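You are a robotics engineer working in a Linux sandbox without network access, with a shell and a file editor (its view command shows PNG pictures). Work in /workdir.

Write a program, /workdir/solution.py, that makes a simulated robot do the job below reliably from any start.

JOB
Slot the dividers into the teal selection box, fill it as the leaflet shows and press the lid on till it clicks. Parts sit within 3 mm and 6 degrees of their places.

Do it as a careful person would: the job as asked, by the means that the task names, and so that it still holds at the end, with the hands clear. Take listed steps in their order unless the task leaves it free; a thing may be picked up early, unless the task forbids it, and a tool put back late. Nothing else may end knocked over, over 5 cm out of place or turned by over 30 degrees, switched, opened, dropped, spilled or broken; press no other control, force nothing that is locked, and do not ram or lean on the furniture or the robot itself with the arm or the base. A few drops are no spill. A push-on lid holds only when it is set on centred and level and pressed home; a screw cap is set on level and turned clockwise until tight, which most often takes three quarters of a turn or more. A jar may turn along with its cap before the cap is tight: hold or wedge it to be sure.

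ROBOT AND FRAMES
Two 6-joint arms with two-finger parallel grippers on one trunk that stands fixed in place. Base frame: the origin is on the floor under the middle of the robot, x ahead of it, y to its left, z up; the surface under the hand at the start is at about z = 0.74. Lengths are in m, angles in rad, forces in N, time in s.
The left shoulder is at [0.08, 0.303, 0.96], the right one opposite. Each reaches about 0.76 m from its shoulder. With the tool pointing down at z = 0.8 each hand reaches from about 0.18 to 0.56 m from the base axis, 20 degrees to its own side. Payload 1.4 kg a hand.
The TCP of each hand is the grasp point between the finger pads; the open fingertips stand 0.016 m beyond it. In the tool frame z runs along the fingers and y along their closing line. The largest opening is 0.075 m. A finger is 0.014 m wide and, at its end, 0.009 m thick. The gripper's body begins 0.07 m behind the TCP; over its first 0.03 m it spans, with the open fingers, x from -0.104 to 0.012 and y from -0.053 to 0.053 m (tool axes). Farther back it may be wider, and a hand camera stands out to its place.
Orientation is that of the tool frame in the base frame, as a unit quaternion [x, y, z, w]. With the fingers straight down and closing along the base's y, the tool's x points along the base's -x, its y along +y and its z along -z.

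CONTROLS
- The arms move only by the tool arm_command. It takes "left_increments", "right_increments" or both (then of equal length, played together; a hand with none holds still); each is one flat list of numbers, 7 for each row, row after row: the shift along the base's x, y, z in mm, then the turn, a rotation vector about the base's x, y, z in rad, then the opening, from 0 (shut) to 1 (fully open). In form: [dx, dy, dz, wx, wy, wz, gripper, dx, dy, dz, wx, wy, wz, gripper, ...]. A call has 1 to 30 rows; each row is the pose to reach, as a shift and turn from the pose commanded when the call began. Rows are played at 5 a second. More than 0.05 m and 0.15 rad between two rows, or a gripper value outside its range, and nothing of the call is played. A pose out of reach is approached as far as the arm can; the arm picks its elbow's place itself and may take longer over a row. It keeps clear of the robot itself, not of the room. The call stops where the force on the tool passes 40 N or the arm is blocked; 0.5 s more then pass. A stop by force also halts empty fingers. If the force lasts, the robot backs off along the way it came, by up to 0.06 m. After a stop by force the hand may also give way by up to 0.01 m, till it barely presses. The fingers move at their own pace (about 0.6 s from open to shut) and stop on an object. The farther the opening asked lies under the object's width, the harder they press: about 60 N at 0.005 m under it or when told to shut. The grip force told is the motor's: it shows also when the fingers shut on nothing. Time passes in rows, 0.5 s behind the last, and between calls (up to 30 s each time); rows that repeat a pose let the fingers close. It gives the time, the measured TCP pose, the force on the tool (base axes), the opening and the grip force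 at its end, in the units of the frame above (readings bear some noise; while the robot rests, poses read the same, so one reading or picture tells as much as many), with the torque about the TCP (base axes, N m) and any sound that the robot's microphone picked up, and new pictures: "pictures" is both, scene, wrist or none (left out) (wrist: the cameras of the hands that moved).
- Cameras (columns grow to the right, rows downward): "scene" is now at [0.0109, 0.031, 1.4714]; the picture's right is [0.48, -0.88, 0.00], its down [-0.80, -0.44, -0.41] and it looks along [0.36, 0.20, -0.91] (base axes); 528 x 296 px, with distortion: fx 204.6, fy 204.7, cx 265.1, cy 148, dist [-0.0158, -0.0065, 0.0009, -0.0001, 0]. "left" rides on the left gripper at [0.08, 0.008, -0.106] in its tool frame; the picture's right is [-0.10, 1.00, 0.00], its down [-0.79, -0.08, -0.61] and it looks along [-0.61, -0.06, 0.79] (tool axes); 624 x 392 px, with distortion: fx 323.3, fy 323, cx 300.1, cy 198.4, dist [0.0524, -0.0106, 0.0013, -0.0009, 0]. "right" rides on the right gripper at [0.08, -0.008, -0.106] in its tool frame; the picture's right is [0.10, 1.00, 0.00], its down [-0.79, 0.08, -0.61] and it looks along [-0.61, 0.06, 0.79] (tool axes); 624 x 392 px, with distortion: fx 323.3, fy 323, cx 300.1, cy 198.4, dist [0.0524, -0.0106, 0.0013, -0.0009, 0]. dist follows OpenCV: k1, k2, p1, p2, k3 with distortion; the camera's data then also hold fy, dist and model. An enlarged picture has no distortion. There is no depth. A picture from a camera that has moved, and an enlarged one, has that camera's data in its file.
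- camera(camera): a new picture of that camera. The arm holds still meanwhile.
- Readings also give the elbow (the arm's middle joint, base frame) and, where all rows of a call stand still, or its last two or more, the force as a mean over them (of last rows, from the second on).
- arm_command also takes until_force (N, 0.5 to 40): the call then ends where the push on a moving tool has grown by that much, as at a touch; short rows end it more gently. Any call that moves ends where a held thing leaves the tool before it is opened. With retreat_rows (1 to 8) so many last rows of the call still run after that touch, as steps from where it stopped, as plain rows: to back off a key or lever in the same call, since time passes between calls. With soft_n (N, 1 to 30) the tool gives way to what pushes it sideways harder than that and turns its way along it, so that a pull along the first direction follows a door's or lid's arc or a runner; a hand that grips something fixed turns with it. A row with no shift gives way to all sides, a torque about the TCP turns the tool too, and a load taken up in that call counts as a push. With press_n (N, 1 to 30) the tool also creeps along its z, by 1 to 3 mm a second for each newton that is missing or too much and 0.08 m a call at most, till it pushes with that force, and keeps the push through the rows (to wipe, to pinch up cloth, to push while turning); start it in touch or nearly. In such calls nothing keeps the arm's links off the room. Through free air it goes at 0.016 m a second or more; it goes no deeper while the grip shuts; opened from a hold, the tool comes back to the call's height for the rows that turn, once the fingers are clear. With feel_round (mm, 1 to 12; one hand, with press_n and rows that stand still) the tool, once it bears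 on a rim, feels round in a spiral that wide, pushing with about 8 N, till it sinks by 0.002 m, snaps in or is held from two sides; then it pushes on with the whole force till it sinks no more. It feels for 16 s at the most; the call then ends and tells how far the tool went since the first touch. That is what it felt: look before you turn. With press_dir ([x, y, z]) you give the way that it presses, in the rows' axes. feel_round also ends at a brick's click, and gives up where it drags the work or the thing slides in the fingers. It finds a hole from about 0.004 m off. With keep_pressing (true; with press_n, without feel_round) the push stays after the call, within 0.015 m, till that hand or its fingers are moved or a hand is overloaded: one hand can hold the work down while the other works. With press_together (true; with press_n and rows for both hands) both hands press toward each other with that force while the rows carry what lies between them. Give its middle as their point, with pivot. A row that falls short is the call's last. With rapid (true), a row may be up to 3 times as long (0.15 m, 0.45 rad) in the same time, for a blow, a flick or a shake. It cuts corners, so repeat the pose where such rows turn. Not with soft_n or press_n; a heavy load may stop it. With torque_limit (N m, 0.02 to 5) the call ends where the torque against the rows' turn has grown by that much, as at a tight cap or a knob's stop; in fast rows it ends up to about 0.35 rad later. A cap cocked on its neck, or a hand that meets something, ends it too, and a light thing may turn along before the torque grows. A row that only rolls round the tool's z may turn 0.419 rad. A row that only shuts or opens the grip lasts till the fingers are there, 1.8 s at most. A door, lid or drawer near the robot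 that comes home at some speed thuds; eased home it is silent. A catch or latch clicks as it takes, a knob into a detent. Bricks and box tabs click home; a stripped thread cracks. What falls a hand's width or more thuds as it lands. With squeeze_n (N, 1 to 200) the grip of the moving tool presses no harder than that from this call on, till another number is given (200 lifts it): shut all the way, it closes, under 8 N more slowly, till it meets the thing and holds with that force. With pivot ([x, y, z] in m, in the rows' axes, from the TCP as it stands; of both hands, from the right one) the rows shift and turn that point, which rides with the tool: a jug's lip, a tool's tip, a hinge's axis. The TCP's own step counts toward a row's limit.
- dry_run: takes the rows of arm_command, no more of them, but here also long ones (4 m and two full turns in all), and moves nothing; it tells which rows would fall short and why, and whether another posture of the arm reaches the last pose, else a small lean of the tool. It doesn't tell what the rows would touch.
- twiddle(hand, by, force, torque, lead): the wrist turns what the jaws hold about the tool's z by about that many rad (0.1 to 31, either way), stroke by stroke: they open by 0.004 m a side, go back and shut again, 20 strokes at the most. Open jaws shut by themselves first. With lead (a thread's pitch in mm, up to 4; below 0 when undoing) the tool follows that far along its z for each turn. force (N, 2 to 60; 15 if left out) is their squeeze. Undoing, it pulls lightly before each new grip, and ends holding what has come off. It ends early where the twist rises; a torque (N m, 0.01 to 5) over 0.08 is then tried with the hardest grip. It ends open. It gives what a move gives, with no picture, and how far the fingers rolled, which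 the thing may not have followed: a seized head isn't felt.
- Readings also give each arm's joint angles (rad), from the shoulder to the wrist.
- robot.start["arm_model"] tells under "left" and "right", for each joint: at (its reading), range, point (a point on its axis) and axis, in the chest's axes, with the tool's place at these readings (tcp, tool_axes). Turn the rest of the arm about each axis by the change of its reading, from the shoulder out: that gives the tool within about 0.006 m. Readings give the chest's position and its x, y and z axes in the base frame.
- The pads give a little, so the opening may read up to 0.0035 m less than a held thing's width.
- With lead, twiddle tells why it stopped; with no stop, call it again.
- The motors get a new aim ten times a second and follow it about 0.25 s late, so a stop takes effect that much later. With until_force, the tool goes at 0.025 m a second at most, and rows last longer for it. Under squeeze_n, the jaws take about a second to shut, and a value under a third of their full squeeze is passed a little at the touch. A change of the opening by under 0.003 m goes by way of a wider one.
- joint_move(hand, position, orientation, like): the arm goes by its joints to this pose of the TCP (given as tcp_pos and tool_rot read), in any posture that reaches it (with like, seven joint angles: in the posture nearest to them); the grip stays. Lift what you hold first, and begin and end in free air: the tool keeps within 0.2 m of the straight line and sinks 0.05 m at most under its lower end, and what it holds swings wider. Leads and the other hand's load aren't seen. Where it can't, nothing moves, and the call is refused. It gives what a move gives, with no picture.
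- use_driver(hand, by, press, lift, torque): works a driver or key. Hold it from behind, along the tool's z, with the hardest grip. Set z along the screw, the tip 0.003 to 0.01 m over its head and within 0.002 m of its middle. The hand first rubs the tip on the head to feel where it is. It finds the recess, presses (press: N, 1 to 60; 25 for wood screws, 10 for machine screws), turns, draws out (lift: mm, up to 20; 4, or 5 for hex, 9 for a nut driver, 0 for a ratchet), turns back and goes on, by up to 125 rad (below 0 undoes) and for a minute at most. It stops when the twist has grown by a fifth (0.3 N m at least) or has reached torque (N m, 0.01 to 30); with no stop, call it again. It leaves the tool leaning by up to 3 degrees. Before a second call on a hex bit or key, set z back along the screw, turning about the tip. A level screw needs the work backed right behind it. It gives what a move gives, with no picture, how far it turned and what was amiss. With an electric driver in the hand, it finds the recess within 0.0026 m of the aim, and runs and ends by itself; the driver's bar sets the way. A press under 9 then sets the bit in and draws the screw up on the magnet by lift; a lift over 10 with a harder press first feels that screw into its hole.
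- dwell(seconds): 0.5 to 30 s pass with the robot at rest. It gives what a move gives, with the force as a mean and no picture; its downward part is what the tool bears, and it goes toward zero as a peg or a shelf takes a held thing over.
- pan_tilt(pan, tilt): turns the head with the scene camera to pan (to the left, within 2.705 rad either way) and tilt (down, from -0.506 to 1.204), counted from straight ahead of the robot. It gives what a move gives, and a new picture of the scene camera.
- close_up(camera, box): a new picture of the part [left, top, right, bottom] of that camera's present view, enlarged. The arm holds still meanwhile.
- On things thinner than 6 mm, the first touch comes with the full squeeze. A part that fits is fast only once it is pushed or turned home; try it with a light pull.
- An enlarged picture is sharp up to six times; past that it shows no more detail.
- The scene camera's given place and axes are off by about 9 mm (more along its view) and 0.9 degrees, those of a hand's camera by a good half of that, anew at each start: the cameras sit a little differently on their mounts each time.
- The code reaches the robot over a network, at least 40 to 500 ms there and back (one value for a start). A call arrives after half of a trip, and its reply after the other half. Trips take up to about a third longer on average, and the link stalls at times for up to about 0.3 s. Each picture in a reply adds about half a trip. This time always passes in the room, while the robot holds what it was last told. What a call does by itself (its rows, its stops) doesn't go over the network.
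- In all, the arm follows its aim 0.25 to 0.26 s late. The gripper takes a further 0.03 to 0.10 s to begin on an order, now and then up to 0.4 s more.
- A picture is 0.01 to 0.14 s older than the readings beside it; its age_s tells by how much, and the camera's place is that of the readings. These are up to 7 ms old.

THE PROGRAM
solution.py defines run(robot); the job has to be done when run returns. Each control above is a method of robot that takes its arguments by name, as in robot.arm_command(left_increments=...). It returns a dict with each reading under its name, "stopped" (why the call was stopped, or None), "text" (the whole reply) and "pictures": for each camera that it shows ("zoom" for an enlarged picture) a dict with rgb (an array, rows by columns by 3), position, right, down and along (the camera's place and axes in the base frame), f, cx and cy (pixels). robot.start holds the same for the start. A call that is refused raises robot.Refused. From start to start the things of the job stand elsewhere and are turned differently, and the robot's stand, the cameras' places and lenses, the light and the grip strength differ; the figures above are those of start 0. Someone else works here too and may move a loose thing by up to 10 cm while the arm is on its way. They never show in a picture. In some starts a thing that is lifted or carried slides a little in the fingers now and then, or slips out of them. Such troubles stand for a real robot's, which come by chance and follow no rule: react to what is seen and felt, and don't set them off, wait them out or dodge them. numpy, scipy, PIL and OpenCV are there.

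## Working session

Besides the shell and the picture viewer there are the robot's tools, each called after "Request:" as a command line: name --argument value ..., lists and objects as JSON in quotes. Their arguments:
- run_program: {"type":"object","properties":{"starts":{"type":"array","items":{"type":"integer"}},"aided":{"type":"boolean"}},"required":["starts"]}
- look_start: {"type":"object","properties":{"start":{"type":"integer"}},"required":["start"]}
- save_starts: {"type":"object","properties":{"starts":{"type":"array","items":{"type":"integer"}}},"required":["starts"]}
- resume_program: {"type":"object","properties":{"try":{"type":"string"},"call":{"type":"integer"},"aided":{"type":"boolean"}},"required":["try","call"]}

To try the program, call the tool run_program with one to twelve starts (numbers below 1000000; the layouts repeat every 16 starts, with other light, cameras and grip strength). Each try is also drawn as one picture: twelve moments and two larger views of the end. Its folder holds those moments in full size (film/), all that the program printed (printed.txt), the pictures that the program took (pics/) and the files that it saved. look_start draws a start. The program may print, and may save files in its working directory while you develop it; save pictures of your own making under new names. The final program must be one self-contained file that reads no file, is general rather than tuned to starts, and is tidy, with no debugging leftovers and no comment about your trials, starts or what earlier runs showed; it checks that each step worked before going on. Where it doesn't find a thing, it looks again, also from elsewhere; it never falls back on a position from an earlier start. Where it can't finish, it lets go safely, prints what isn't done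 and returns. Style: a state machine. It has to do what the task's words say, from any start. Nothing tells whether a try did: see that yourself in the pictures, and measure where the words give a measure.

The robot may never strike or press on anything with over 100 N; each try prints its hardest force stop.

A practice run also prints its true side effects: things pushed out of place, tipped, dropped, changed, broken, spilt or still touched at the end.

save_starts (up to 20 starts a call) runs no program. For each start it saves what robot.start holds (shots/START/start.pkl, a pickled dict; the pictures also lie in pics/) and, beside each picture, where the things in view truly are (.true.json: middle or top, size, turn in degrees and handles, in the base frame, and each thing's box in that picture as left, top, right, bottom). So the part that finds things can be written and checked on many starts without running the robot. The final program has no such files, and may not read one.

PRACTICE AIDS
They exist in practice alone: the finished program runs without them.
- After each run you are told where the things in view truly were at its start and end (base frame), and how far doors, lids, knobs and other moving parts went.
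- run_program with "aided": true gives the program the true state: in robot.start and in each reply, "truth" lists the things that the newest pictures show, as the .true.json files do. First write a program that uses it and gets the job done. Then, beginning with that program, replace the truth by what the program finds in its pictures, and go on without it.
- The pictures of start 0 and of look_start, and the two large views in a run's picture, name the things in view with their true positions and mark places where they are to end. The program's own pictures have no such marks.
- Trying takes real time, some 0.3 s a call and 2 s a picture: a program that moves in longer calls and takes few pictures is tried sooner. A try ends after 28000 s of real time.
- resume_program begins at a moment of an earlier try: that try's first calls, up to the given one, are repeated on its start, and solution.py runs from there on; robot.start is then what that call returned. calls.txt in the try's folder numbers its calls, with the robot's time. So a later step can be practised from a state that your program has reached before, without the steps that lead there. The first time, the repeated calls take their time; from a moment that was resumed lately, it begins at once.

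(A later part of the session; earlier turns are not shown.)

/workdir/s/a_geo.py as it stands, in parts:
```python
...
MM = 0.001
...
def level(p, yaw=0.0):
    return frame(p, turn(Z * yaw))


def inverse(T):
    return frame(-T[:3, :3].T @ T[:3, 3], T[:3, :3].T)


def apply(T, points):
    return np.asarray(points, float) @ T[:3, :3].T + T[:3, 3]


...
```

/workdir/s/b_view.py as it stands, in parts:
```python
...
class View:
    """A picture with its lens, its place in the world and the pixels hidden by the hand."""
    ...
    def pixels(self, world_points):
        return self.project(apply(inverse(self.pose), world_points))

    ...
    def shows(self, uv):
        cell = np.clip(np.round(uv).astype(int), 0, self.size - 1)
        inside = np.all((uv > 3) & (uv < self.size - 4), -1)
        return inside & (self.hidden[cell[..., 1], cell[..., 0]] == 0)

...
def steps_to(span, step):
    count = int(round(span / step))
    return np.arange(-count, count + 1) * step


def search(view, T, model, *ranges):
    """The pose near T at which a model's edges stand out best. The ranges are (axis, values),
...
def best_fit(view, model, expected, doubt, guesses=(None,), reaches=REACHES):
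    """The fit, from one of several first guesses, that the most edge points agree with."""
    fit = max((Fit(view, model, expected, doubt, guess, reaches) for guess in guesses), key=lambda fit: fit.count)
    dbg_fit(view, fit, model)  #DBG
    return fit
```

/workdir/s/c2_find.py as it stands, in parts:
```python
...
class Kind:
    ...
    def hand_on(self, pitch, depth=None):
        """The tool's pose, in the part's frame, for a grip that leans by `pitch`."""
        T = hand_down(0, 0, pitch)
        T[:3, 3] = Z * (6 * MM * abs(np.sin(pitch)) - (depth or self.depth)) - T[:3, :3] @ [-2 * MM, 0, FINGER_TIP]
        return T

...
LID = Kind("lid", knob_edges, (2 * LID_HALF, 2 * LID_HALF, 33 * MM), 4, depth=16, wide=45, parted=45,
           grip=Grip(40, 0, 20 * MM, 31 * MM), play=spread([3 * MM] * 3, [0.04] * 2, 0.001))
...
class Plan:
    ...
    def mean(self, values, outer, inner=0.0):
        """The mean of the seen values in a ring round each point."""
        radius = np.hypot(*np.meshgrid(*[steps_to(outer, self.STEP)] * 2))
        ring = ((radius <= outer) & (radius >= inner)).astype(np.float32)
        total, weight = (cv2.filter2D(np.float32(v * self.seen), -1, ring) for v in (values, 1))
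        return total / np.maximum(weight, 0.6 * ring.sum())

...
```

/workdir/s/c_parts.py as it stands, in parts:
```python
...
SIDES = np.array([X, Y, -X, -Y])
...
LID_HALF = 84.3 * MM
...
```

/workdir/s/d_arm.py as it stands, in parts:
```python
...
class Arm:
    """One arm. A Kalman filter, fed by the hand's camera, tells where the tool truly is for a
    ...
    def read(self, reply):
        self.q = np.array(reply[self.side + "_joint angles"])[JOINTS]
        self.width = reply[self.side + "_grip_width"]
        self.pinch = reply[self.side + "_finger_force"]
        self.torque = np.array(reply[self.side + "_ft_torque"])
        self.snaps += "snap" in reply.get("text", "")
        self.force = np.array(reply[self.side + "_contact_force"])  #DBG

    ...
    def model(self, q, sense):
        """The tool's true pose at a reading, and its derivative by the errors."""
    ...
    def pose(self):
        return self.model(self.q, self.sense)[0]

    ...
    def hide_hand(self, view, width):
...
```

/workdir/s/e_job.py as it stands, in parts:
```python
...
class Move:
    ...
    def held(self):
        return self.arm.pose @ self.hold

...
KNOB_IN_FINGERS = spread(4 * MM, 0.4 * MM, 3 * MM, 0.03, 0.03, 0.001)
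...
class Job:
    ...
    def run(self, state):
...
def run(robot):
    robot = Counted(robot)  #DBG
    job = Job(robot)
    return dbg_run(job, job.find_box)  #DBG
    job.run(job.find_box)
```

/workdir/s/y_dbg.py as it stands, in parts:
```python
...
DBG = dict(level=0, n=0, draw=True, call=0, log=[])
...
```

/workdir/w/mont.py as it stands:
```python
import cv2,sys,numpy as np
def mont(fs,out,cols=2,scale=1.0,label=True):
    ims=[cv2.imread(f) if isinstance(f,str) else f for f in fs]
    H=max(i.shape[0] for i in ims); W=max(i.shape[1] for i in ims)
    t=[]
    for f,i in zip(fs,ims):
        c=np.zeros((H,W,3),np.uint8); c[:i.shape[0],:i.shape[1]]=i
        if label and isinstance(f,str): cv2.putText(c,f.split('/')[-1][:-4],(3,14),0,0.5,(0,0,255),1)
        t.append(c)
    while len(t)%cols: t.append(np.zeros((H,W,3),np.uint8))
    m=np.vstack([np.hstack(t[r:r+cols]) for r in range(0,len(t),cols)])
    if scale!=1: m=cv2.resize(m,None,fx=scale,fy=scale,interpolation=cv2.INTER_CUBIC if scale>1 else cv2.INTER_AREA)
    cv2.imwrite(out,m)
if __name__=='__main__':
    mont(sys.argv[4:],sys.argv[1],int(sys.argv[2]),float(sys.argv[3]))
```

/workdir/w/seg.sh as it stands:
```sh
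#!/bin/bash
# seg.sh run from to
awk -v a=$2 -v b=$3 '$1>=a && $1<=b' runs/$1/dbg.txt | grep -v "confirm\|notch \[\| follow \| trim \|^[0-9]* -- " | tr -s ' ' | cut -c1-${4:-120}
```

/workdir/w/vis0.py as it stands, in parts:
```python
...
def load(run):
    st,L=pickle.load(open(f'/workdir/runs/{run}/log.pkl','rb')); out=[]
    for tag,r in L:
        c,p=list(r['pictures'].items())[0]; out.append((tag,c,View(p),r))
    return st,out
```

Request:
resume_program --try "runs/060_start283" --call 532

```text
start 283: the program ran to its end; ended at 1026 s after 154 calls; force stops 0; side effects: sel lid is still touched; picture: runs/061_start283/film.png
truly, at the start (base frame, m): cream divider middle [0.293, -0.303, 0.759], turned -77.0 degrees; cream divider middle [0.325, -0.296, 0.759], turned -77.0 degrees; cream divider middle [0.358, -0.288, 0.759], turned -77.0 degrees; cream divider middle [0.39, -0.281, 0.759], turned -77.0 degrees; raspberry brownie middle [0.39, 0.164, 0.759], turned -85.0 degrees; toffee brownie middle [0.386, 0.306, 0.759], turned -92.0 degrees; toffee brownie middle [0.449, 0.298, 0.759], turned -20.0 degrees; toffee brownie middle [0.537, 0.324, 0.759], turned -151.0 degrees; toffee brownie middle [0.522, 0.237, 0.759], turned 169.0 degrees; pistachio blondie middle [0.388, 0.235, 0.759], turned -92.0 degrees; pistachio blondie middle [0.464, 0.237, 0.759], turned -87.0 degrees; pistachio blondie middle [0.475, 0.159, 0.759], turned -92.0 degrees; pistachio blondie middle [0.542, 0.169, 0.759], turned -85.0 degrees; clear lid middle [0.518, -0.321, 0.756], turned -89.0 degrees; pink tip cover middle [0.346, 0.46, 0.761], turned -90.0 degrees; white screw ring middle [0.346, 0.52, 0.753], turned -90.0 degrees
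truly, at the end (base frame, m): cream divider middle [0.364, -0.065, 0.761], turned -90.0 degrees; cream divider middle [0.417, -0.065, 0.761], turned -90.0 degrees; cream divider middle [0.39, -0.092, 0.761], turned 0.0 degrees; cream divider middle [0.39, -0.038, 0.761], turned 0.0 degrees; raspberry brownie middle [0.391, -0.063, 0.765], turned -90.0 degrees; toffee brownie middle [0.392, -0.117, 0.765], turned -90.0 degrees; toffee brownie middle [0.337, -0.064, 0.765], turned -1.0 degrees; toffee brownie middle [0.391, -0.013, 0.765], turned -180.0 degrees; toffee brownie middle [0.443, -0.063, 0.765], turned 180.0 degrees; pistachio blondie middle [0.339, -0.118, 0.765], turned -90.0 degrees; pistachio blondie middle [0.442, -0.013, 0.765], turned -90.0 degrees; pistachio blondie middle [0.443, -0.118, 0.765], turned -89.0 degrees; pistachio blondie middle [0.338, -0.012, 0.765], turned -91.0 degrees; clear lid middle [0.39, -0.066, 0.801], turned -101.0 degrees; teal selection box middle [0.39, -0.065, 0.765], turned -90.0 degrees; divider rack middle [0.344, -0.291, 0.748], turned -78.0 degrees
trim [-0.5  0.3  7.5  7.4 -1.8 -0.6] F [-0.6  0.1 -0.1] T [-11.  -1.  -2.] aim [0.7 3.4 1.3] 0 []
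down [-0.5  0.9  6.3  7.1  1.8 -0.1] F [ 0.5 -0.3  6.3] T [10. 51.  9.] aim [ -1.6  -1.1 -17. ] 0 []
press 30 [-0.1  0.3  4.1  5.5  0.5 -0.1] F [-0.3  0.6 21.7] T [13. 41.  5.] aim [0.8 1.  4.1] 0 []
press 30 [-0.  -0.1  3.7 -2.5  6.9 -2.1] F [-2.7 -1.1 28.5] T [25. 49. -1.] aim [0.3 0.9 4.6] 0 []
press 30 [-0.8 -0.3  1.4 -2.  12.5 -2. ] F [-3.  -2.1 30.9] T [24. 66. -3.] aim [0.2 1.7 6.8] 0 []
push 0 [-1.6 -0.6  1.1 -1.2 13.2 -4. ] F [-2.  -1.8 30.8] T [25. 72.  0.] aim [-0.2  2.4  7.2] 0 []
push 1 [-2.1  0.1 -1.2  3.4 16.9 -4. ] F [-4.7 -1.8 31.3] T [26. 69. -3.] aim [0.5 3.  9.5] 0 []
push 2 [-2.1  0.1 -1.2  3.4 16.9 -4. ] F [-4.4 -2.8 33.4] T [30. 70.  1.] aim [0.5 3.  9.5] 0 []
push 3 [-1.4  0.2 -1.   2.  17.1 -2. ] F [-6.2 -2.8 33.2] T [32. 70.  3.] aim [0.6 2.3 9.2] 0 []
push 4 [-1.3  0.1 -1.4  2.  17.1 -2. ] F [-5.8 -4.3 35.5] T [32. 71. -2.] aim [0.6 2.2 9.7] 0 []
push 5 [-1.2 -1.8  5.5 -7.7 11.7 -4.1] F [-1.4  0.   4.1] T [-5. 17.  2.] aim [-1.4  2.1  2.8] 0 ['stops so far: 1', 'stopped in row 4 (right hand): the arm was blocked; the commanded pose is now the measured one']
```

```bash
cd /workdir; w/seg.sh 061_start283 532 800 | grep -v "^[0-9]* found\| box " | tail -60; wc -l runs/061_start283/calls.txt; sed -n '528,536p' runs/060_start283/calls.txt; ls runs/061_start283/ | tail -30 | tr '\n' ' '
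```

```text
534 placed raspber [0. 0.] world [0.2 1.6] 0.5 deg share 0.93
534 placed toffee [ 0. -52.3] world [ 0.7 -0.2] 0.2 deg share 1.00
534 placed toffee [52.3 0. ] world [ 2.1 -0.3] -0.1 deg share 1.00
534 REVISIT
538 placed toffee [52.3 0. ] world [ 1.6 -0.2] 0.1 deg share 0.99
544 nudge [ 0.4 -1.5 5.3 -5. -3.3 -4.1] [0.3 1.1 5.1]
550 nudged [-0.8 -0.1 0.4 11.9 27.8 -7.4] [ 3.1 -3.9 0.2]
553 placed toffee [52.3 0. ] world [-1.1 2. ] -0.2 deg share 0.97
558 nudge [ 0.7 -2.2 5.8 -7.6 -6.6 -2.8] [-0.5 1.2 4.7]
562 nudged [ -1.3 0. -0.8 15.8 -13. -6.8] [ 5.6 -5.3 1.1]
565 placed toffee [52.3 0. ] world [-1.9 3.1] -0.3 deg share 0.96
569 nudge [ 0.8 -0.7 5.3 -4. -5.3 -0.6] [0.2 1.9 5.4]
571 nudged [ -1.3 0.1 -1.6 25.6 -17.6 -16. ] [-2. 1.2 0.9]
574 placed toffee [52.3 0. ] world [-1.6 2.9] -0.2 deg share 0.96
580 nudge [-0.2 -1.4 3.7 -5.4 -2.6 -4.6] [ 1.2 -0.3 4.8]
584 nudged [ -1.2 -0.4 -1.9 36.3 -19.8 -18.8] [ 2.8 -2.5 1. ]
587 placed toffee [52.3 0. ] world [-0.4 1.3] -0.6 deg share 0.94
590 placed toffee [-52.3 0. ] world [ 4.3 -5.1] 0.1 deg share 1.00
590 REVISIT
593 placed toffee [-52.3 0. ] world [ 4.1 -5.3] -0.2 deg share 0.99
600 nudge [-1.9 0.9 4.4 -2. 5. -0.5] [-0.4 2. 5.5]
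604 nudged [ -0.1 0.4 -1.3 -26.8 30.2 3.7] [-0.1 1.1 0.8]
607 placed toffee [-52.3 0. ] world [ 2.1 -2.9] -0.5 deg share 0.97
611 nudge [ 0.7 -0.6 5.1 -6.1 -6.6 -0.1] [ 2.2 -1. 4.5]
616 nudged [ -0.1 0.3 -1. -26.7 23. 1.7] [-0.5 0.6 1.2]
619 placed toffee [-52.3 0. ] world [0.1 1.1] -1.0 deg share 0.60
626 tumbled toffee 2 [337.6 -65. 759.4] tilt 4 merit 3.7
626 REVISIT
630 placed toffee [-52.3 0. ] world [-0.6 1. ] -1.4 deg share 0.72
633 placed toffee [ 0. 52.3] world [-0. -0.1] 0.4 deg share 0.83
633 placed pistach [ 52.3 -52.3] world [ 1.8 -2.4] 0.3 deg share 0.99
633 REVISIT
636 placed pistach [ 52.3 -52.3] world [ 1.6 -2.4] 0.2 deg share 0.99
641 nudge [ 1.7 -1. 6.6 2.4 -11.6 -6.2] [-7.5 5.5 6.1]
647 nudged [ -0.9 -0.1 -1. 19.6 11.1 -14.3] [-1.4 1.2 0.3]
650 placed pistach [ 52.3 -52.3] world [ 0.2 -1. ] 0.4 deg share 0.99
653 placed pistach [-52.3 -52.3] world [ 0.5 -1.7] -0.1 deg share 1.00
653 placed pistach [52.3 52.3] world [ 0.4 -0.4] 0.0 deg share 1.00
653 placed pistach [-52.3 52.3] world [0.3 0.3] -0.6 deg share 1.00
653 == 13 lid right [ 517.5 -319.9 773.4] yaw 91>90 pitch 0.0
655 square lid -0.5 deg, 46.8
657 aim [-0.7 -0.7 -0.7 7.9 -3.5 -0.2] share 1.00 s 0.4
657 miss [ -0.7 0.3 3.3 -0.6 -12.5 3.6]
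660 last look [ 0.8 -0.5 0.2 -0.1 -0.3 0. ] share 1.00
661 clasp 25.9/39.9
662 clasp 25.8/39.4
662 grasp off [ 0.4 -0. -0.8 1.3 -3.3 1. ] width 25.8 39.4
664 seek held [ 0.4 0.1 -0.5 7.7 -0.9 0. ] share 1.00 n 20 w 25.8
664 square lid 11.9 deg, 24.3
666 seek held [-0.2 0. 0.4 4.8 0.7 -0. ] share 1.00 n 19 w 25.8
668 seek held [ 0.1 -0. -0.2 -2.5 -0.5 0. ] share 1.00 n 20 w 25.8
668 align [ 0.2 -1.9 -1.7 -2.2 -1.7 -3.7]
671 seek held [ 0. 0. -0. -0.2 -0.3 -0. ] share 1.00 n 20 w 25.8
671 align [ 0.2 0.3 -1.8 14.4 -8.7 6.3]
673 seek held [ 0.1 0. 0. -0.6 -0.5 0. ] share 1.00 n 20 w 25.8
686 runs/061_start283/calls.txt
528 754.2 s arm_command
529 754.2 s camera
530 755.6 s arm_command
531 759.6 s arm_command
532 759.8 s close_up
533 765.1 s arm_command
534 765.1 s camera
535 768.2 s arm_command
536 768.3 s camera
fit650_032.jpg fit653_033.jpg fit653_034.jpg fit653_035.jpg fit653_036.jpg fit655_037.jpg fit657_038.jpg fit660_039.jpg fit664_040.jpg fit664_041.jpg fit666_042.jpg fit666_043.jpg fit668_044.jpg fit668_045.jpg fit668_046.jpg fit671_047.jpg fit671_048.jpg fit671_049.jpg fit673_050.jpg fit673_051.jpg fit673_052.jpg keep.pkl pics printed.txt solution.py state533.pkl state587.pkl state630.pkl state650.pkl state653.pkl 
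```

View /workdir/runs/061_start283/film.png

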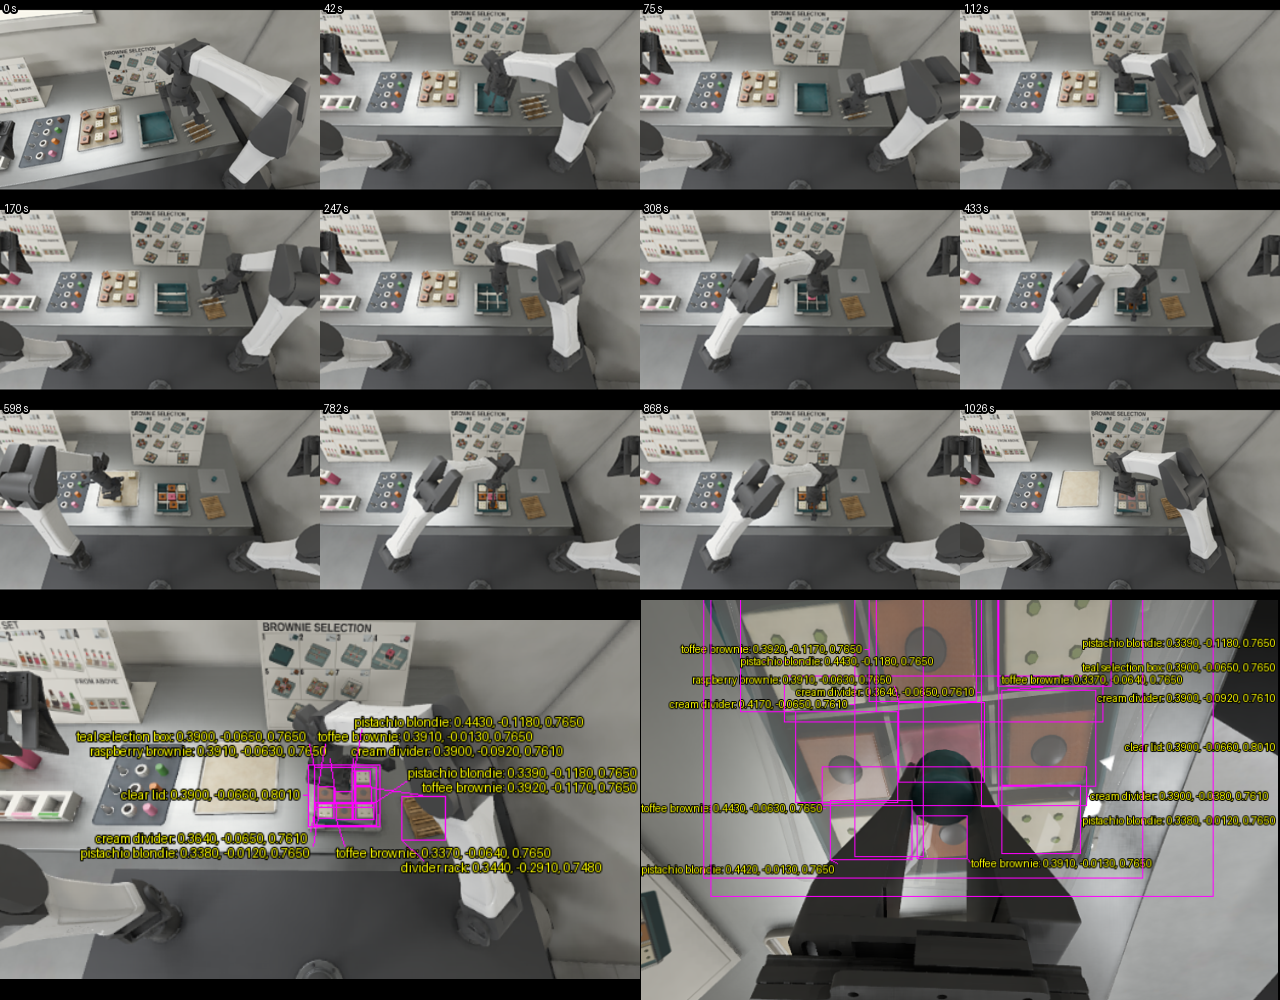

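```bash
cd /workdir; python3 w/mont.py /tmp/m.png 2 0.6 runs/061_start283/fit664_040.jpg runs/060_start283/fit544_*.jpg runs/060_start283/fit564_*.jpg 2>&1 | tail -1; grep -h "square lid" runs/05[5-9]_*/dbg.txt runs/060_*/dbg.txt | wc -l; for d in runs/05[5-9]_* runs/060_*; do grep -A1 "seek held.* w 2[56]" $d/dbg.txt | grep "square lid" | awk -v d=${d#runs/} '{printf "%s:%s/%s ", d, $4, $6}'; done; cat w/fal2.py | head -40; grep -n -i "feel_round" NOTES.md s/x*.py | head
```

```text
393
055_start248:0.0/125.7 055_start249:0.0/53.5 055_start250:1.5/25.9 055_start251:0.5/29.9 055_start252:0.0/18.8 055_start252:4.6/73.1 055_start253:0.5/44.7 055_start254:0.0/62.5 055_start255:7.2/24.6 055_start255:-3.6/13.6 055_start256:0.0/99.4 055_start257:-0.5/24.6 055_start258:-3.6/74.6 055_start258:3.1/53.5 056_start260:0.0/61.7 056_start261:-0.5/28.0 056_start262:0.5/66.9 056_start263:0.0/56.1 056_start264:-0.5/128.8 056_start265:0.0/120.5 056_start266:1.0/17.6 056_start267:1.5/26.2 056_start268:0.0/27.0 056_start269:0.0/53.4 056_start270:0.0/17.5 056_start270:0.0/34.2 056_start270:0.5/27.3 056_start270:0.0/23.3 056_start270:0.5/59.2 056_start270:0.0/56.4 056_start270:0.0/19.6 056_start271:6.7/24.0 056_start271:-8.8/6.9 056_start271:6.2/7.9 056_start271:2.1/8.1 058_start202:1.0/15.7 058_start204:-0.5/18.2 058_start205:-0.5/44.4 058_start206:1.0/28.7 059_start200:-3.1/19.4 059_start200:3.1/48.5 059_start202:0.0/17.7 059_start208:-0.5/125.2 059_start210:0.0/113.0 059_start211:-0.5/86.2 060_start272:0.0/80.7 060_start273:0.5/19.4 060_start274:0.0/126.9 060_start275:0.0/100.6 060_start276:-0.5/67.2 060_start277:0.0/43.9 060_start278:1.0/37.8 060_start279:-0.5/29.1 060_start280:-1.0/35.0 060_start281:0.5/93.2 060_start281:-0.5/80.4 060_start281:0.0/87.6 060_start281:0.0/116.9 060_start282:-0.5/28.8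 060_start283:0.0/30.5 060_start283:0.5/64.9 060_start283:-0.5/37.1 060_start283:-1.0/20.1 060_start283:0.0/39.7 060_start283:0.0/36.6 060_start283:0.0/29.5 import sys; sys.path.insert(0,'/workdir/w')
from fal import *
from mont import mont
import time
K={k.name:k for k in BROWNIES}
def targets():
    out=[];seen=[]
    OFF={}
    for k in cases():
        if k['id'][:3] not in OFF:
            C=np.array([t['centre'] for t in k['truth']]); D=[P[:3,3]-C[np.argmin(np.linalg.norm(C-P[:3,3],axis=1))] for n,P in k['loose'] if n in K]
            OFF[k['id'][:3]]=np.median(D,0)*[1,1,0]
        for t in k['truth']:
            t['c']=c=np.array(t['centre'])+OFF[k['id'][:3]]
            if t['tilt']<8 or t['name'] not in K: continue
            for j,v in enumerate(k['V']):
                if not v.shows(v.pixels(c+np.array([[x,y,0] for x in(-.022,.022) for y in(-.022,.022)]))).all(): continue
                if j and np.linalg.norm(v.pose[:3,3]-c)>0.26: continue
                key=(k['id'][:3],tuple(np.round(c*100)),t['tilt']//10,j)
                if key in seen: continue
                seen.append(key); out.append((k,t,j,v))
    return out
def draw(v,c,kind,pose,text,ok):
    im,M=crop(v,c,0.05,150)
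    if pose is not None:
        for e in tumbled_edges(apply(inverse(pose),v.pose[:3,3]),kind):
            for p in v.pixels(apply(pose,e.points)): cv2.circle(im,tuple(np.round(M@[*p,1]).astype(int).tolist()),1,(0,255,0) if ok else (0,0,255),-1)
    cv2.putText(im,text,(2,12),0,0.42,(255,0,0),1); return im
def one(i):
    k,t,j,v=TG[i]; c=t['c']; kind=K[t['name']]; rng=np.random.default_rng(i); t0=time.time()
    if j==0:
        ray=c-v.pose[:3,3]; p=c+ray*(0.77-c[2])/ray[2]+np.r_[rng.normal(0,0.005,2),0]
        F=find_tumbled(v,kind,p,0.02)
    else:
        F=find_tumbled(v,kind,c+rng.normal(0,0.004,3)+Z*rng.normal(0,0.008),0.02,(-0.015,0,0.015))
    f=F[0]; pose=f[3]; err=apply(pose,CORE)-c; tilt=np.degrees(np.arccos(pose[2,2]))
    ok=abs(tilt-t['tilt'])<10 and np.linalg.norm(np.cross(err,unit(c-v.pose[:3,3])))<0.008
    return draw(v,c,kind,pose,'%d %.2f %.2f'%(i,f[1],f[2]),ok),(i,j,t['name'][:4],t['tilt'],round(tilt),np.round(err*1000).tolist(),round(f[1],2),round(f[2],2),ok,round(time.time()-t0,1))
if __name__=='__main__':
    from multiprocessing import Pool
```

View /tmp/m.png

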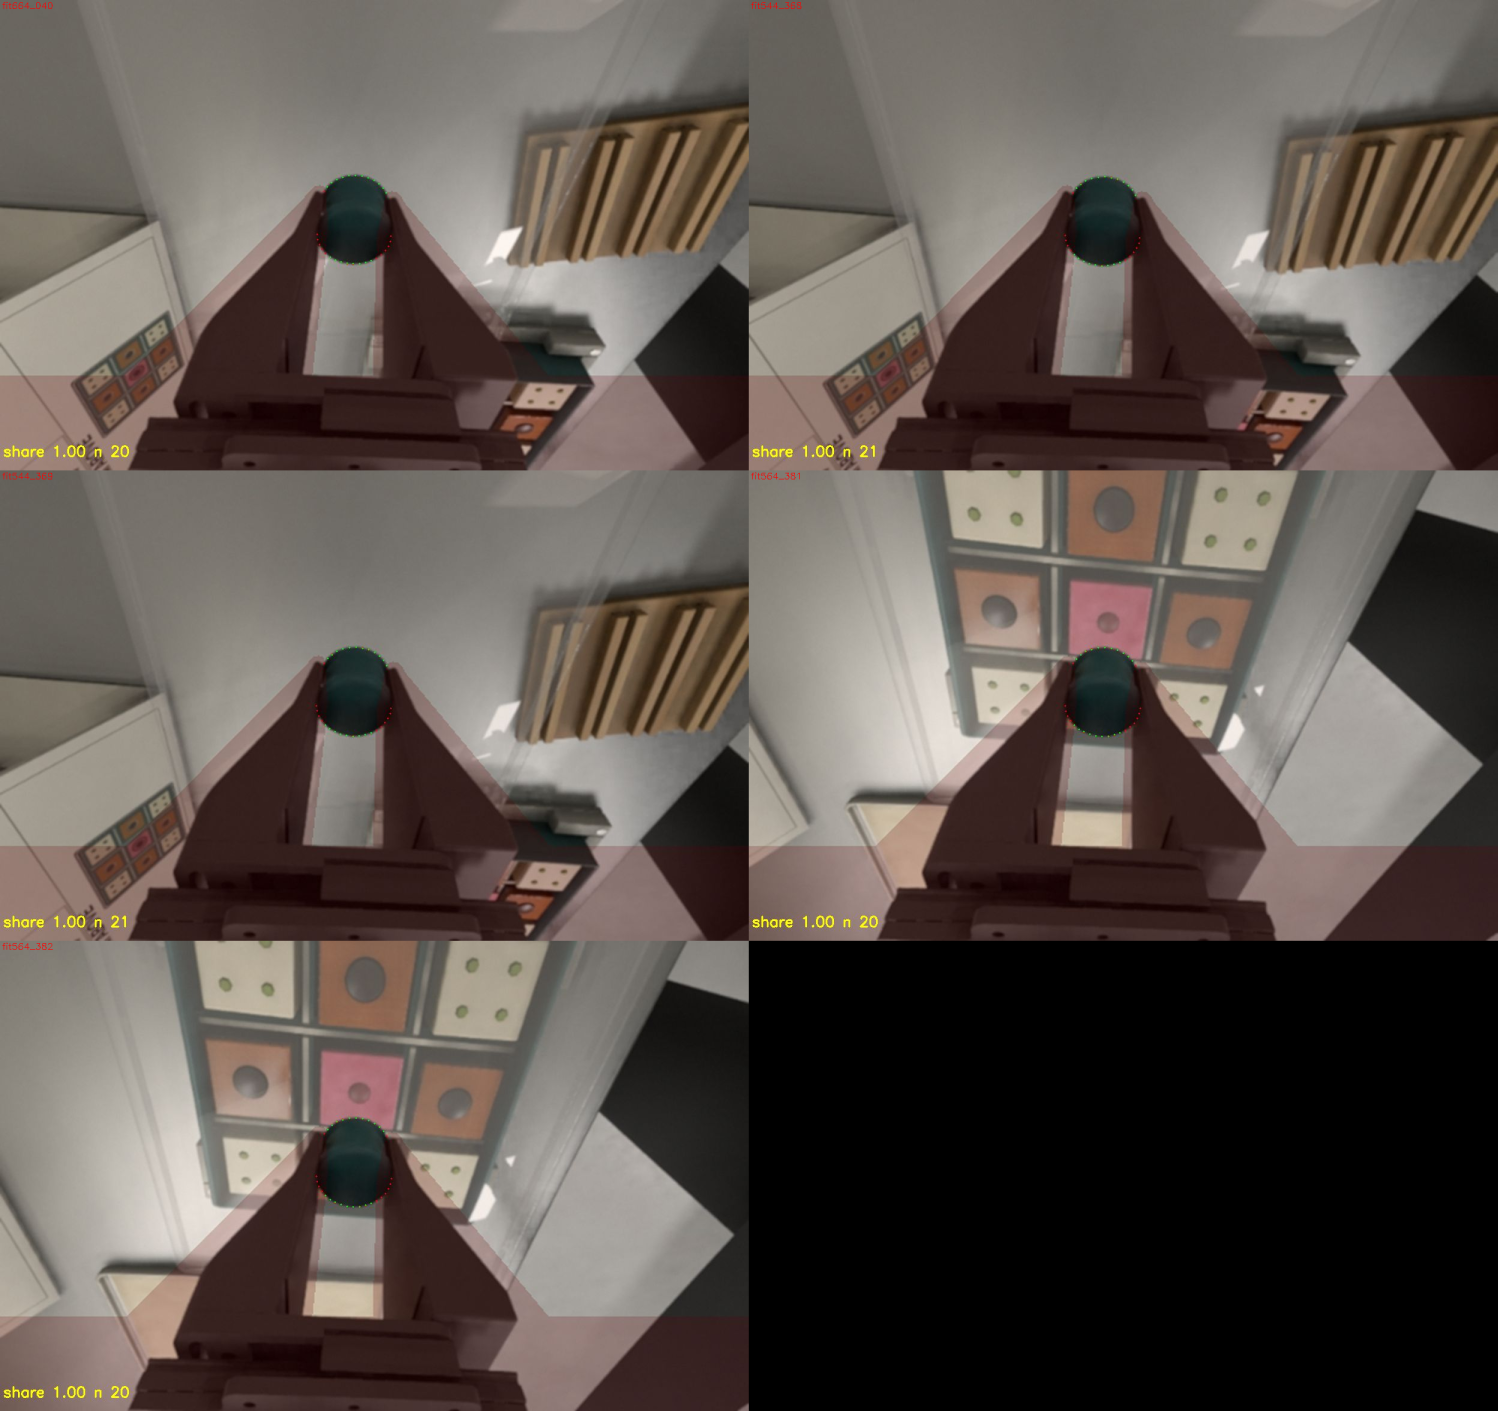

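```bash
cd /workdir; head -30 w/fal.py; cat > w/lidset.py <<'P'
import sys, glob, re, json, pickle, os
sys.path.insert(0,'/workdir/w')
import numpy as np, cv2
src=''.join(open('/workdir/s/'+f).read() for f in ('a_geo.py','b_view.py','c_parts.py','c2_find.py','c3_tumbled.py','d_arm.py','y_dbg.py','e_job.py'))
exec(src)
def dbg(*a,**k): pass
DBG['draw']=False
def pics_of(run):
    calls=[l.split() for l in open(run+'/calls.txt')]
    idx=[int(c[0]) for c in calls if c[0].isdigit() and c[3] in ('camera','close_up','pan_tilt')]
    fs=sorted([f for f in glob.glob(run+'/pics/*.png') if not os.path.basename(f).startswith('000_')],key=lambda f:int(os.path.basename(f).split('_')[0]))
    return dict(zip(idx,fs)) if len(idx)==len(fs) else None
def picture(f):
    d=json.load(open(f[:-4]+'.json')); d['rgb']=cv2.imread(f)[...,::-1]; return d
def collect(run):
    out=[]; P=None
    lines=open(run+'/dbg.txt').read().split('\n'); side=None; grasp=0
    for i,l in enumerate(lines):
        m=re.match(r'(\d+) == 13 lid (\w+) .*pitch ([\d.]+)',l)
        if m:
            side,pitch=m[2],float(m[3]); st=pickle.load(open(run+'/state%03d.pkl'%int(m[1]),'rb')); a=st['arms'][side=='right']; hold=inverse(LID.hand_on(pitch)); grasp+=1
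            P=P or pics_of(run)
            if P is None: return []
        if side and re.match(r'\d+ seek held.* w 2[5-7]',l):
            n=int(l.split()[0]); v=View(picture(P[n])); arm=Arm.__new__(Arm); arm.mount=a['mount']; v.pose=arm.mount; arm.hide_hand(v,0.026)
            T=inverse(arm.mount)@hold; near=steps_to(12*MM,1.5*MM)
            g=search(v,T,LID.model(),(0,near),(2,near),(4,steps_to(0.32,0.04)))
            fits=[best_fit(v,LID.model(),s,KNOB_IN_FINGERS,reaches=(5,3,2,2)) for s in (T,g)]
            fit=max(fits,key=lambda f:f.count+3*(f is fits[0])); hold=arm.mount@fit.T
            sq=lines[i+1] if 'square lid' in lines[i+1] else ''
            out.append(dict(run=run[-12:],n=n,grasp=grasp,file=P[n],mount=arm.mount,hold=hold,sq=sq,share=fit.share,pitch=pitch))
    return out
def view_of(c):
    v=View(picture(c['file'])); arm=Arm.__new__(Arm); arm.mount=c['mount']; v.pose=arm.mount; arm.hide_hand(v,0.026); return v
if __name__=='__main__':
    from multiprocessing import Pool
    runs=sorted(glob.glob('/workdir/runs/04[4-9]_*')+glob.glob('/workdir/runs/05[5-9]_*')+glob.glob('/workdir/runs/060_*'))
    runs=[r for r in runs if os.path.exists(r+'/dbg.txt')]
    with Pool(4) as p: R=p.map(collect,runs)
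    R=[c for r in R for c in r]; pickle.dump(R,open('/workdir/w/lidset.pkl','wb')); print(len(R),len({c['run'] for c in R}))
P
nproc; time python3 w/lidset.py
```

```text
import sys; sys.path.insert(0,'/workdir/w')
from hv import *
def cases(pat='057'):
    out=[]
    for d in sorted(glob.glob(f'/workdir/runs/{pat}_*')):
        for call,tag,k in pickle.load(open(d+'/keep.pkl','rb')):
            if tag!='fallen': continue
            V=[]
            for p,pose,hid in k['views']:
                v=View(p); v.pose=pose; v.hidden=hid.copy(); V.append(v)
            k['V']=V; k['id']='%s@%d'%(d.split('start')[1],call); out.append(k)
    return out
def crop(v,p,half=0.05,size=200,im=None):
    uv=v.pixels(np.array(p)); r=v.focal[0]*half/np.linalg.norm(v.pose[:3,3]-p)
    M=np.array([[size/2/r,0,size/2-uv[0]*size/2/r],[0,size/2/r,size/2-uv[1]*size/2/r]])
    return cv2.warpAffine(np.uint8(v.rgb[...,::-1]),M,(size,size),flags=cv2.INTER_CUBIC),M
if __name__=='__main__':
    from mont import mont
    ims=[]
    for i,k in enumerate(cases()):
        t=k['new'][0] if k['new'] else None
        print(i,k['id'],k['kind'][:4],t and (t['centre'],t['yaw'],t['tilt']),len(k['new']))
        p=np.array(t['centre']) if t else np.r_[k['at'][:2],0.76]
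        for j in (0,1):
            im=crop(k['V'][j],p,0.055,170)[0]; cv2.putText(im,str(i),(3,14),0,0.5,(0,0,255),1); ims.append(im)
    mont(ims,'/tmp/m.png',10)
2
490 73
real	0m19.045s
user	0m32.712s
sys	0m2.420s
```

```bash
cd /workdir; cat > w/lid2.py <<'P'
from lidset import *
R=pickle.load(open('/workdir/w/lidset.pkl','rb'))
YAWS=steps_to(np.pi/4,0.009)
def curves(c):
    view=view_of(c); pose=c['hold']
    along, across = steps_to(72 * MM, 2 * MM)[:, None, None], LID_HALF + np.arange(-7, 5.1, 0.5)[:, None] * MM
    bands = np.array([normal * across + np.cross(Z, normal) * along - Z * 25 * MM for normal in SIDES])
    light = cv2.GaussianBlur(view.rgb.mean(2), (0, 0), 0.7); out=[]; prof=[]; seen=[]
    for yaw in YAWS:
        uv = view.pixels(apply(pose@level(0,yaw), bands))
        strips = map_coordinates(light, [uv[..., 1], uv[..., 0]], order=1)
        ok=view.shows(uv).all(2, keepdims=True)
        slopes = (strips[..., 2:] - strips[..., :-2]) * ok
        prof.append(np.mean(slopes / (np.abs(slopes) + 1.5), 1)); seen.append(ok.mean((1,2)))
    return np.float32(prof),np.float32(seen)
if __name__=='__main__':
    from multiprocessing import Pool
    with Pool(2) as p: C=p.map(curves,R)
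    pickle.dump(C,open('/workdir/w/lidcurves.pkl','wb'))
P
cd w; time python3 lid2.py; cat > lid3.py <<'P'
from lid2 import *
C=pickle.load(open('/workdir/w/lidcurves.pkl','rb'))
from itertools import groupby
deg=np.degrees(YAWS)
for key,g in groupby(range(len(R)),lambda i:(R[i]['run'],R[i]['grasp'])):
    g=list(g); s=[]; odd=False
    for i in g[:7]:
        v=C[i][0].var(2); a=deg[v.sum(1).argmax()]
        b=deg[(np.sqrt(v[:,1]*v[:,3])).argmax()]
        odd|=max(abs(a),abs(b))>1.1 and i in g[:2]
        s.append('%s%.1f/%.1f'%('*'*bool(R[i]['sq']),a,b))
    if odd: print(key,R[g[0]]['pitch'],' '.join(s))
print(np.mean([c[1][len(YAWS)//2] for c in C],0))
P
python3 lid3.py
```

```text
('044_start201', 2) 0.5 *-14.4/16.0 15.5/12.9 -2.1/-1.0 -1.0/-1.5 -1.0/-1.5 -1.5/-2.1 -1.0/-0.5
('044_start209', 1) 0.0 *0.5/-1.5 -0.5/-0.5 -0.5/-0.5 -0.5/-0.5
('045_start212', 1) 0.4 *-0.5/0.0 -3.6/-3.1 -3.6/-3.6 -3.6/-3.1 -3.6/-3.6 -3.6/-3.6 *-2.6/-4.6
('045_start216', 1) 0.0 *1.0/1.5 1.5/1.5 1.5/1.5 1.5/1.5
('045_start222', 1) 0.0 *-3.1/-2.6 0.0/-0.5 -0.5/0.0 *-1.0/-1.0 -1.0/0.0 0.5/0.0 0.0/0.0
('049_start236', 1) 0.0 *-2.1/0.5 19.6/19.6 *24.2/19.6 30.4/26.8 *5.2/22.2 22.2/21.1
('049_start238', 1) 0.0 *1.5/1.5 0.5/0.5 0.5/0.5
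('049_start247', 1) 0.0 *-0.5/-0.5 11.3/11.9 *11.3/11.3 11.3/11.3 11.9/11.9 11.3/11.3 11.3/11.9
('055_start250', 1) 0.2 *2.1/2.1 1.0/0.5 1.0/0.5 0.5/0.5 0.5/0.5 0.5/0.5
('055_start251', 1) 0.0 *1.0/0.5 -2.6/-2.1 -1.0/0.0 -1.0/-0.5 -0.5/-0.5
('055_start252', 1) 0.0 *2.6/2.6 6.7/6.2 1.0/1.0 1.0/1.0 6.7/6.2 3.1/3.6 *4.1/4.6
('055_start255', 1) 0.4 *7.7/3.1 2.1/2.1 2.6/2.6 2.6/2.6 2.6/2.6 *4.1/3.6 4.1/3.6
('055_start258', 1) 0.0 *-4.1/-4.6 -4.1/-3.1 -3.6/-3.6 -4.1/-3.6 -3.6/-3.6 -1.5/3.1 *-1.0/1.0
('056_start266', 1) 0.2 *0.5/1.0 1.5/1.0 1.5/1.0 1.5/1.0 1.0/1.0 1.0/0.5
('056_start271', 1) 0.4 *7.7/7.7 -0.5/0.5 2.1/1.5 5.2/1.5 1.5/1.0 1.5/1.0 *-2.1/-2.1
('056_start271', 2) 0.4 *2.1/2.1 1.0/1.0 1.5/1.5 1.5/1.5
('059_start200', 1) 0.0 *-3.1/-3.1 0.5/1.0 0.0/0.0 0.0/0.0 *0.0/0.0 0.0/0.0 0.0/0.0
('060_start272', 1) 0.0 *-0.5/0.5 -0.5/-1.5 -1.0/-1.0 -1.0/-1.0 -0.5/-1.0
('060_start280', 1) 0.0 *-1.5/-1.5 0.0/0.5 -0.5/-0.5 -0.5/-0.5 -0.5/-0.5
('060_start283', 1) 0.0 *11.3/0.0 0.5/0.5 0.5/0.5 0.5/0.5 0.5/0.5 *0.5/0.5 0.5/0.5
('060_start283', 2) 0.0 *-1.5/9.3 0.5/0.5 0.5/0.5 0.5/0.5 *-1.5/-1.0 -1.5/-1.0 -1.0/-0.5
[0.2 0.9 0.  0.9]
real	0m41.275s
user	1m20.828s
sys	0m0.215s
```

```bash
cd /workdir/w; cat > lid3.py <<'P'
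from lid2 import *
C=pickle.load(open('/workdir/w/lidcurves.pkl','rb'))
from itertools import groupby
deg=np.degrees(YAWS)
def cov(a,b):
    a=a-a.mean(2,keepdims=True); b=b-b.mean(2,keepdims=True); return (a*b).mean(2).sum(1)
ref=[]
for key,g in groupby(range(len(R)),lambda i:(R[i]['run'],R[i]['grasp'])):
    g=list(g); s=[]; odd=False
    for i,j in zip(g[:7],g[1:8]):
        v=cov(C[i][0],C[j][0]); a=deg[v.argmax()]
        odd|=abs(a)>1.1 and i in g[:3]
        s.append('%s%.1f(%d)'%('*'*bool(R[j]['sq']),a,v.max()*1000))
    if odd: print(key,R[g[0]]['pitch'],' '.join(s))
    elif len(g)>2: ref.append([cov(C[g[0]][0],C[g[1]][0]).max()*1000,cov(C[g[1]][0],C[g[2]][0]).max()*1000])
print(np.percentile(ref,[0,5,25,50,100],axis=0))
# mean profiles
P=np.array([c[0][c[0].var(2).sum(1).argmax()] for c,r in zip(C,R) if abs(deg[c[0].var(2).sum(1).argmax()])<1.1])
im=np.hstack([np.c_[P[::2,k],np.ones((len(P[::2]),1))] for k in (1,3)])
cv2.imwrite('/tmp/m.png',cv2.resize(np.uint8(np.clip(128+im*160,0,255)),None,fx=10,fy=3,interpolation=cv2.INTER_NEAREST))
print(np.round(P[:,1].mean(0)*100),np.round(P[:,3].mean(0)*100))
P
python3 lid3.py
```

```text
('044_start201', 2) 0.5 16.5(24) -0.5(8) -1.5(30) 3.1(14) -1.0(60) -2.1(25) 1.5(21)
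('044_start207', 1) 0.4 11.3(5) 1.0(209) 1.0(256)
('044_start211', 1) 0.0 6.7(4) 0.5(328) 0.5(328) 0.5(317)
('044_start213', 1) 0.4 -3.6(7) 0.0(142) 0.5(197)
('045_start212', 1) 0.4 5.7(10) -3.6(119) -3.6(190) -3.6(218) -3.6(257) *-4.1(113) -3.1(141)
('045_start214', 1) 0.0 5.2(14) 0.0(232) 0.5(229) 0.0(205)
('045_start215', 1) 0.0 -18.0(2) -0.5(334)
('045_start216', 1) 0.0 1.5(122) 1.5(346) 1.5(323)
('045_start220', 1) 0.0 2.1(28) -0.5(323) -1.0(326) -1.0(230)
('045_start223', 1) 0.4 13.4(3) 0.0(177)
('049_start236', 1) 0.0 18.6(8) *18.6(9) 12.4(3) *22.2(3) 22.2(14)
('049_start239', 1) 0.4 9.3(6) 0.0(165) 0.5(218)
('049_start243', 1) 0.0 8.3(2) -0.5(306) -0.5(306) -0.5(299)
('049_start244', 1) 0.4 12.9(5) 0.0(319) 0.0(119)
('049_start245', 1) 0.4 -2.6(14) 0.0(269) 0.0(210) *-1.0(26) 4.1(88) 3.6(74) *1.5(35)
('049_start246', 1) 0.0 3.6(21) 0.5(263) 0.5(223)
('049_start247', 1) 0.0 17.5(11) *11.3(142) 11.3(181) 11.3(239) 11.9(249) 11.9(179)
('055_start251', 1) 0.0 -1.5(41) -2.1(46) 0.5(45) -0.5(97)
('055_start252', 1) 0.0 1.5(31) 6.2(110) 1.0(137) 1.0(147) 6.2(79) *4.6(140) 4.1(387)
('055_start255', 1) 0.4 4.1(22) 2.6(122) 2.6(197) 2.6(227) *3.6(73) 4.1(133) 4.1(167)
('055_start256', 1) 0.0 0.0(149) 1.0(136) 1.5(171) 1.5(174) 1.5(156)
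('055_start258', 1) 0.0 -4.1(223) -4.1(226) -4.1(229) -3.6(235) -3.1(172) *-1.5(200) -1.0(258)
('056_start260', 1) 0.4 3.1(8) 0.0(224) 0.0(332) 0.0(166)
('056_start261', 1) 0.4 -4.1(6) -0.5(276) -0.5(119) -0.5(234)
('056_start266', 1) 0.2 -1.5(70) 1.5(232) 1.5(290) 1.0(286) 1.0(292)
('056_start267', 1) 0.0 -5.2(7) 0.5(249) 0.5(316) 0.5(260)
('056_start268', 1) 0.0 -7.7(10) 0.5(252) 0.0(375) 0.0(389) 0.0(249)
('056_start269', 1) 0.0 -2.6(10) 1.0(176) 0.5(173)
('056_start271', 1) 0.4 4.1(9) 0.0(71) 2.1(98) 1.5(91) 1.5(100) *2.6(21) 3.6(53)
('056_start271', 2) 0.4 4.1(8) 1.0(174) 1.0(179)
('058_start202', 1) 0.2 -1.5(63) 1.0(213) 1.0(236) -0.5(144)
('058_start205', 1) 0.0 1.5(19) 0.0(161) 0.0(355) 0.0(361)
('058_start206', 1) 0.0 -4.1(31) 0.0(199) 0.0(335) 0.0(340) 0.0(302)
('059_start211', 1) 0.0 -1.5(63) 1.0(211) 0.5(272) 0.5(298) 0.5(302)
('060_start275', 1) 0.0 3.6(10) 1.0(229) 0.0(289) 0.0(303) 0.5(319)
('060_start276', 1) 0.4 -38.7(1) -1.0(195) -1.0(275) -1.0(225)
('060_start277', 1) 0.4 9.8(2) -1.0(177) -0.5(348) -11.3(9)
('060_start278', 1) 0.0 -9.3(7) 0.5(289) 0.5(335) 0.5(280)
('060_start279', 1) 0.0 -6.2(14) -0.5(348) -0.5(409) -0.5(416) -0.5(245)
('060_start282', 2) 0.2 -2.1(42) 0.5(270) 0.5(223)
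('060_start283', 1) 0.0 1.5(62) 0.5(335) 0.5(399) 0.5(233) *0.5(210) 0.5(314) 0.5(339)
('060_start283', 3) 0.0 2.1(24) 0.5(319) 0.5(255)
[[ 28.   86.1]
 [ 40.4 156.1]
 [ 82.3 201.9]
 [121.9 253.9]
 [360.4 483.3]]
[ -1.  -1.  -1.  -5. -11. -13.  -9.  -4.  -1.  -2.  -3.  -3.  -1.  -2. -13. -32. -37. -23. -10.  -3.  -3.  -6.  -8.] [-13. -18. -17.  -9.  -6. -11. -10.   5.  17.  16.  -3. -26. -37. -42. -47. -51. -46. -22.   1.  10.   1. -14. -21.]
```

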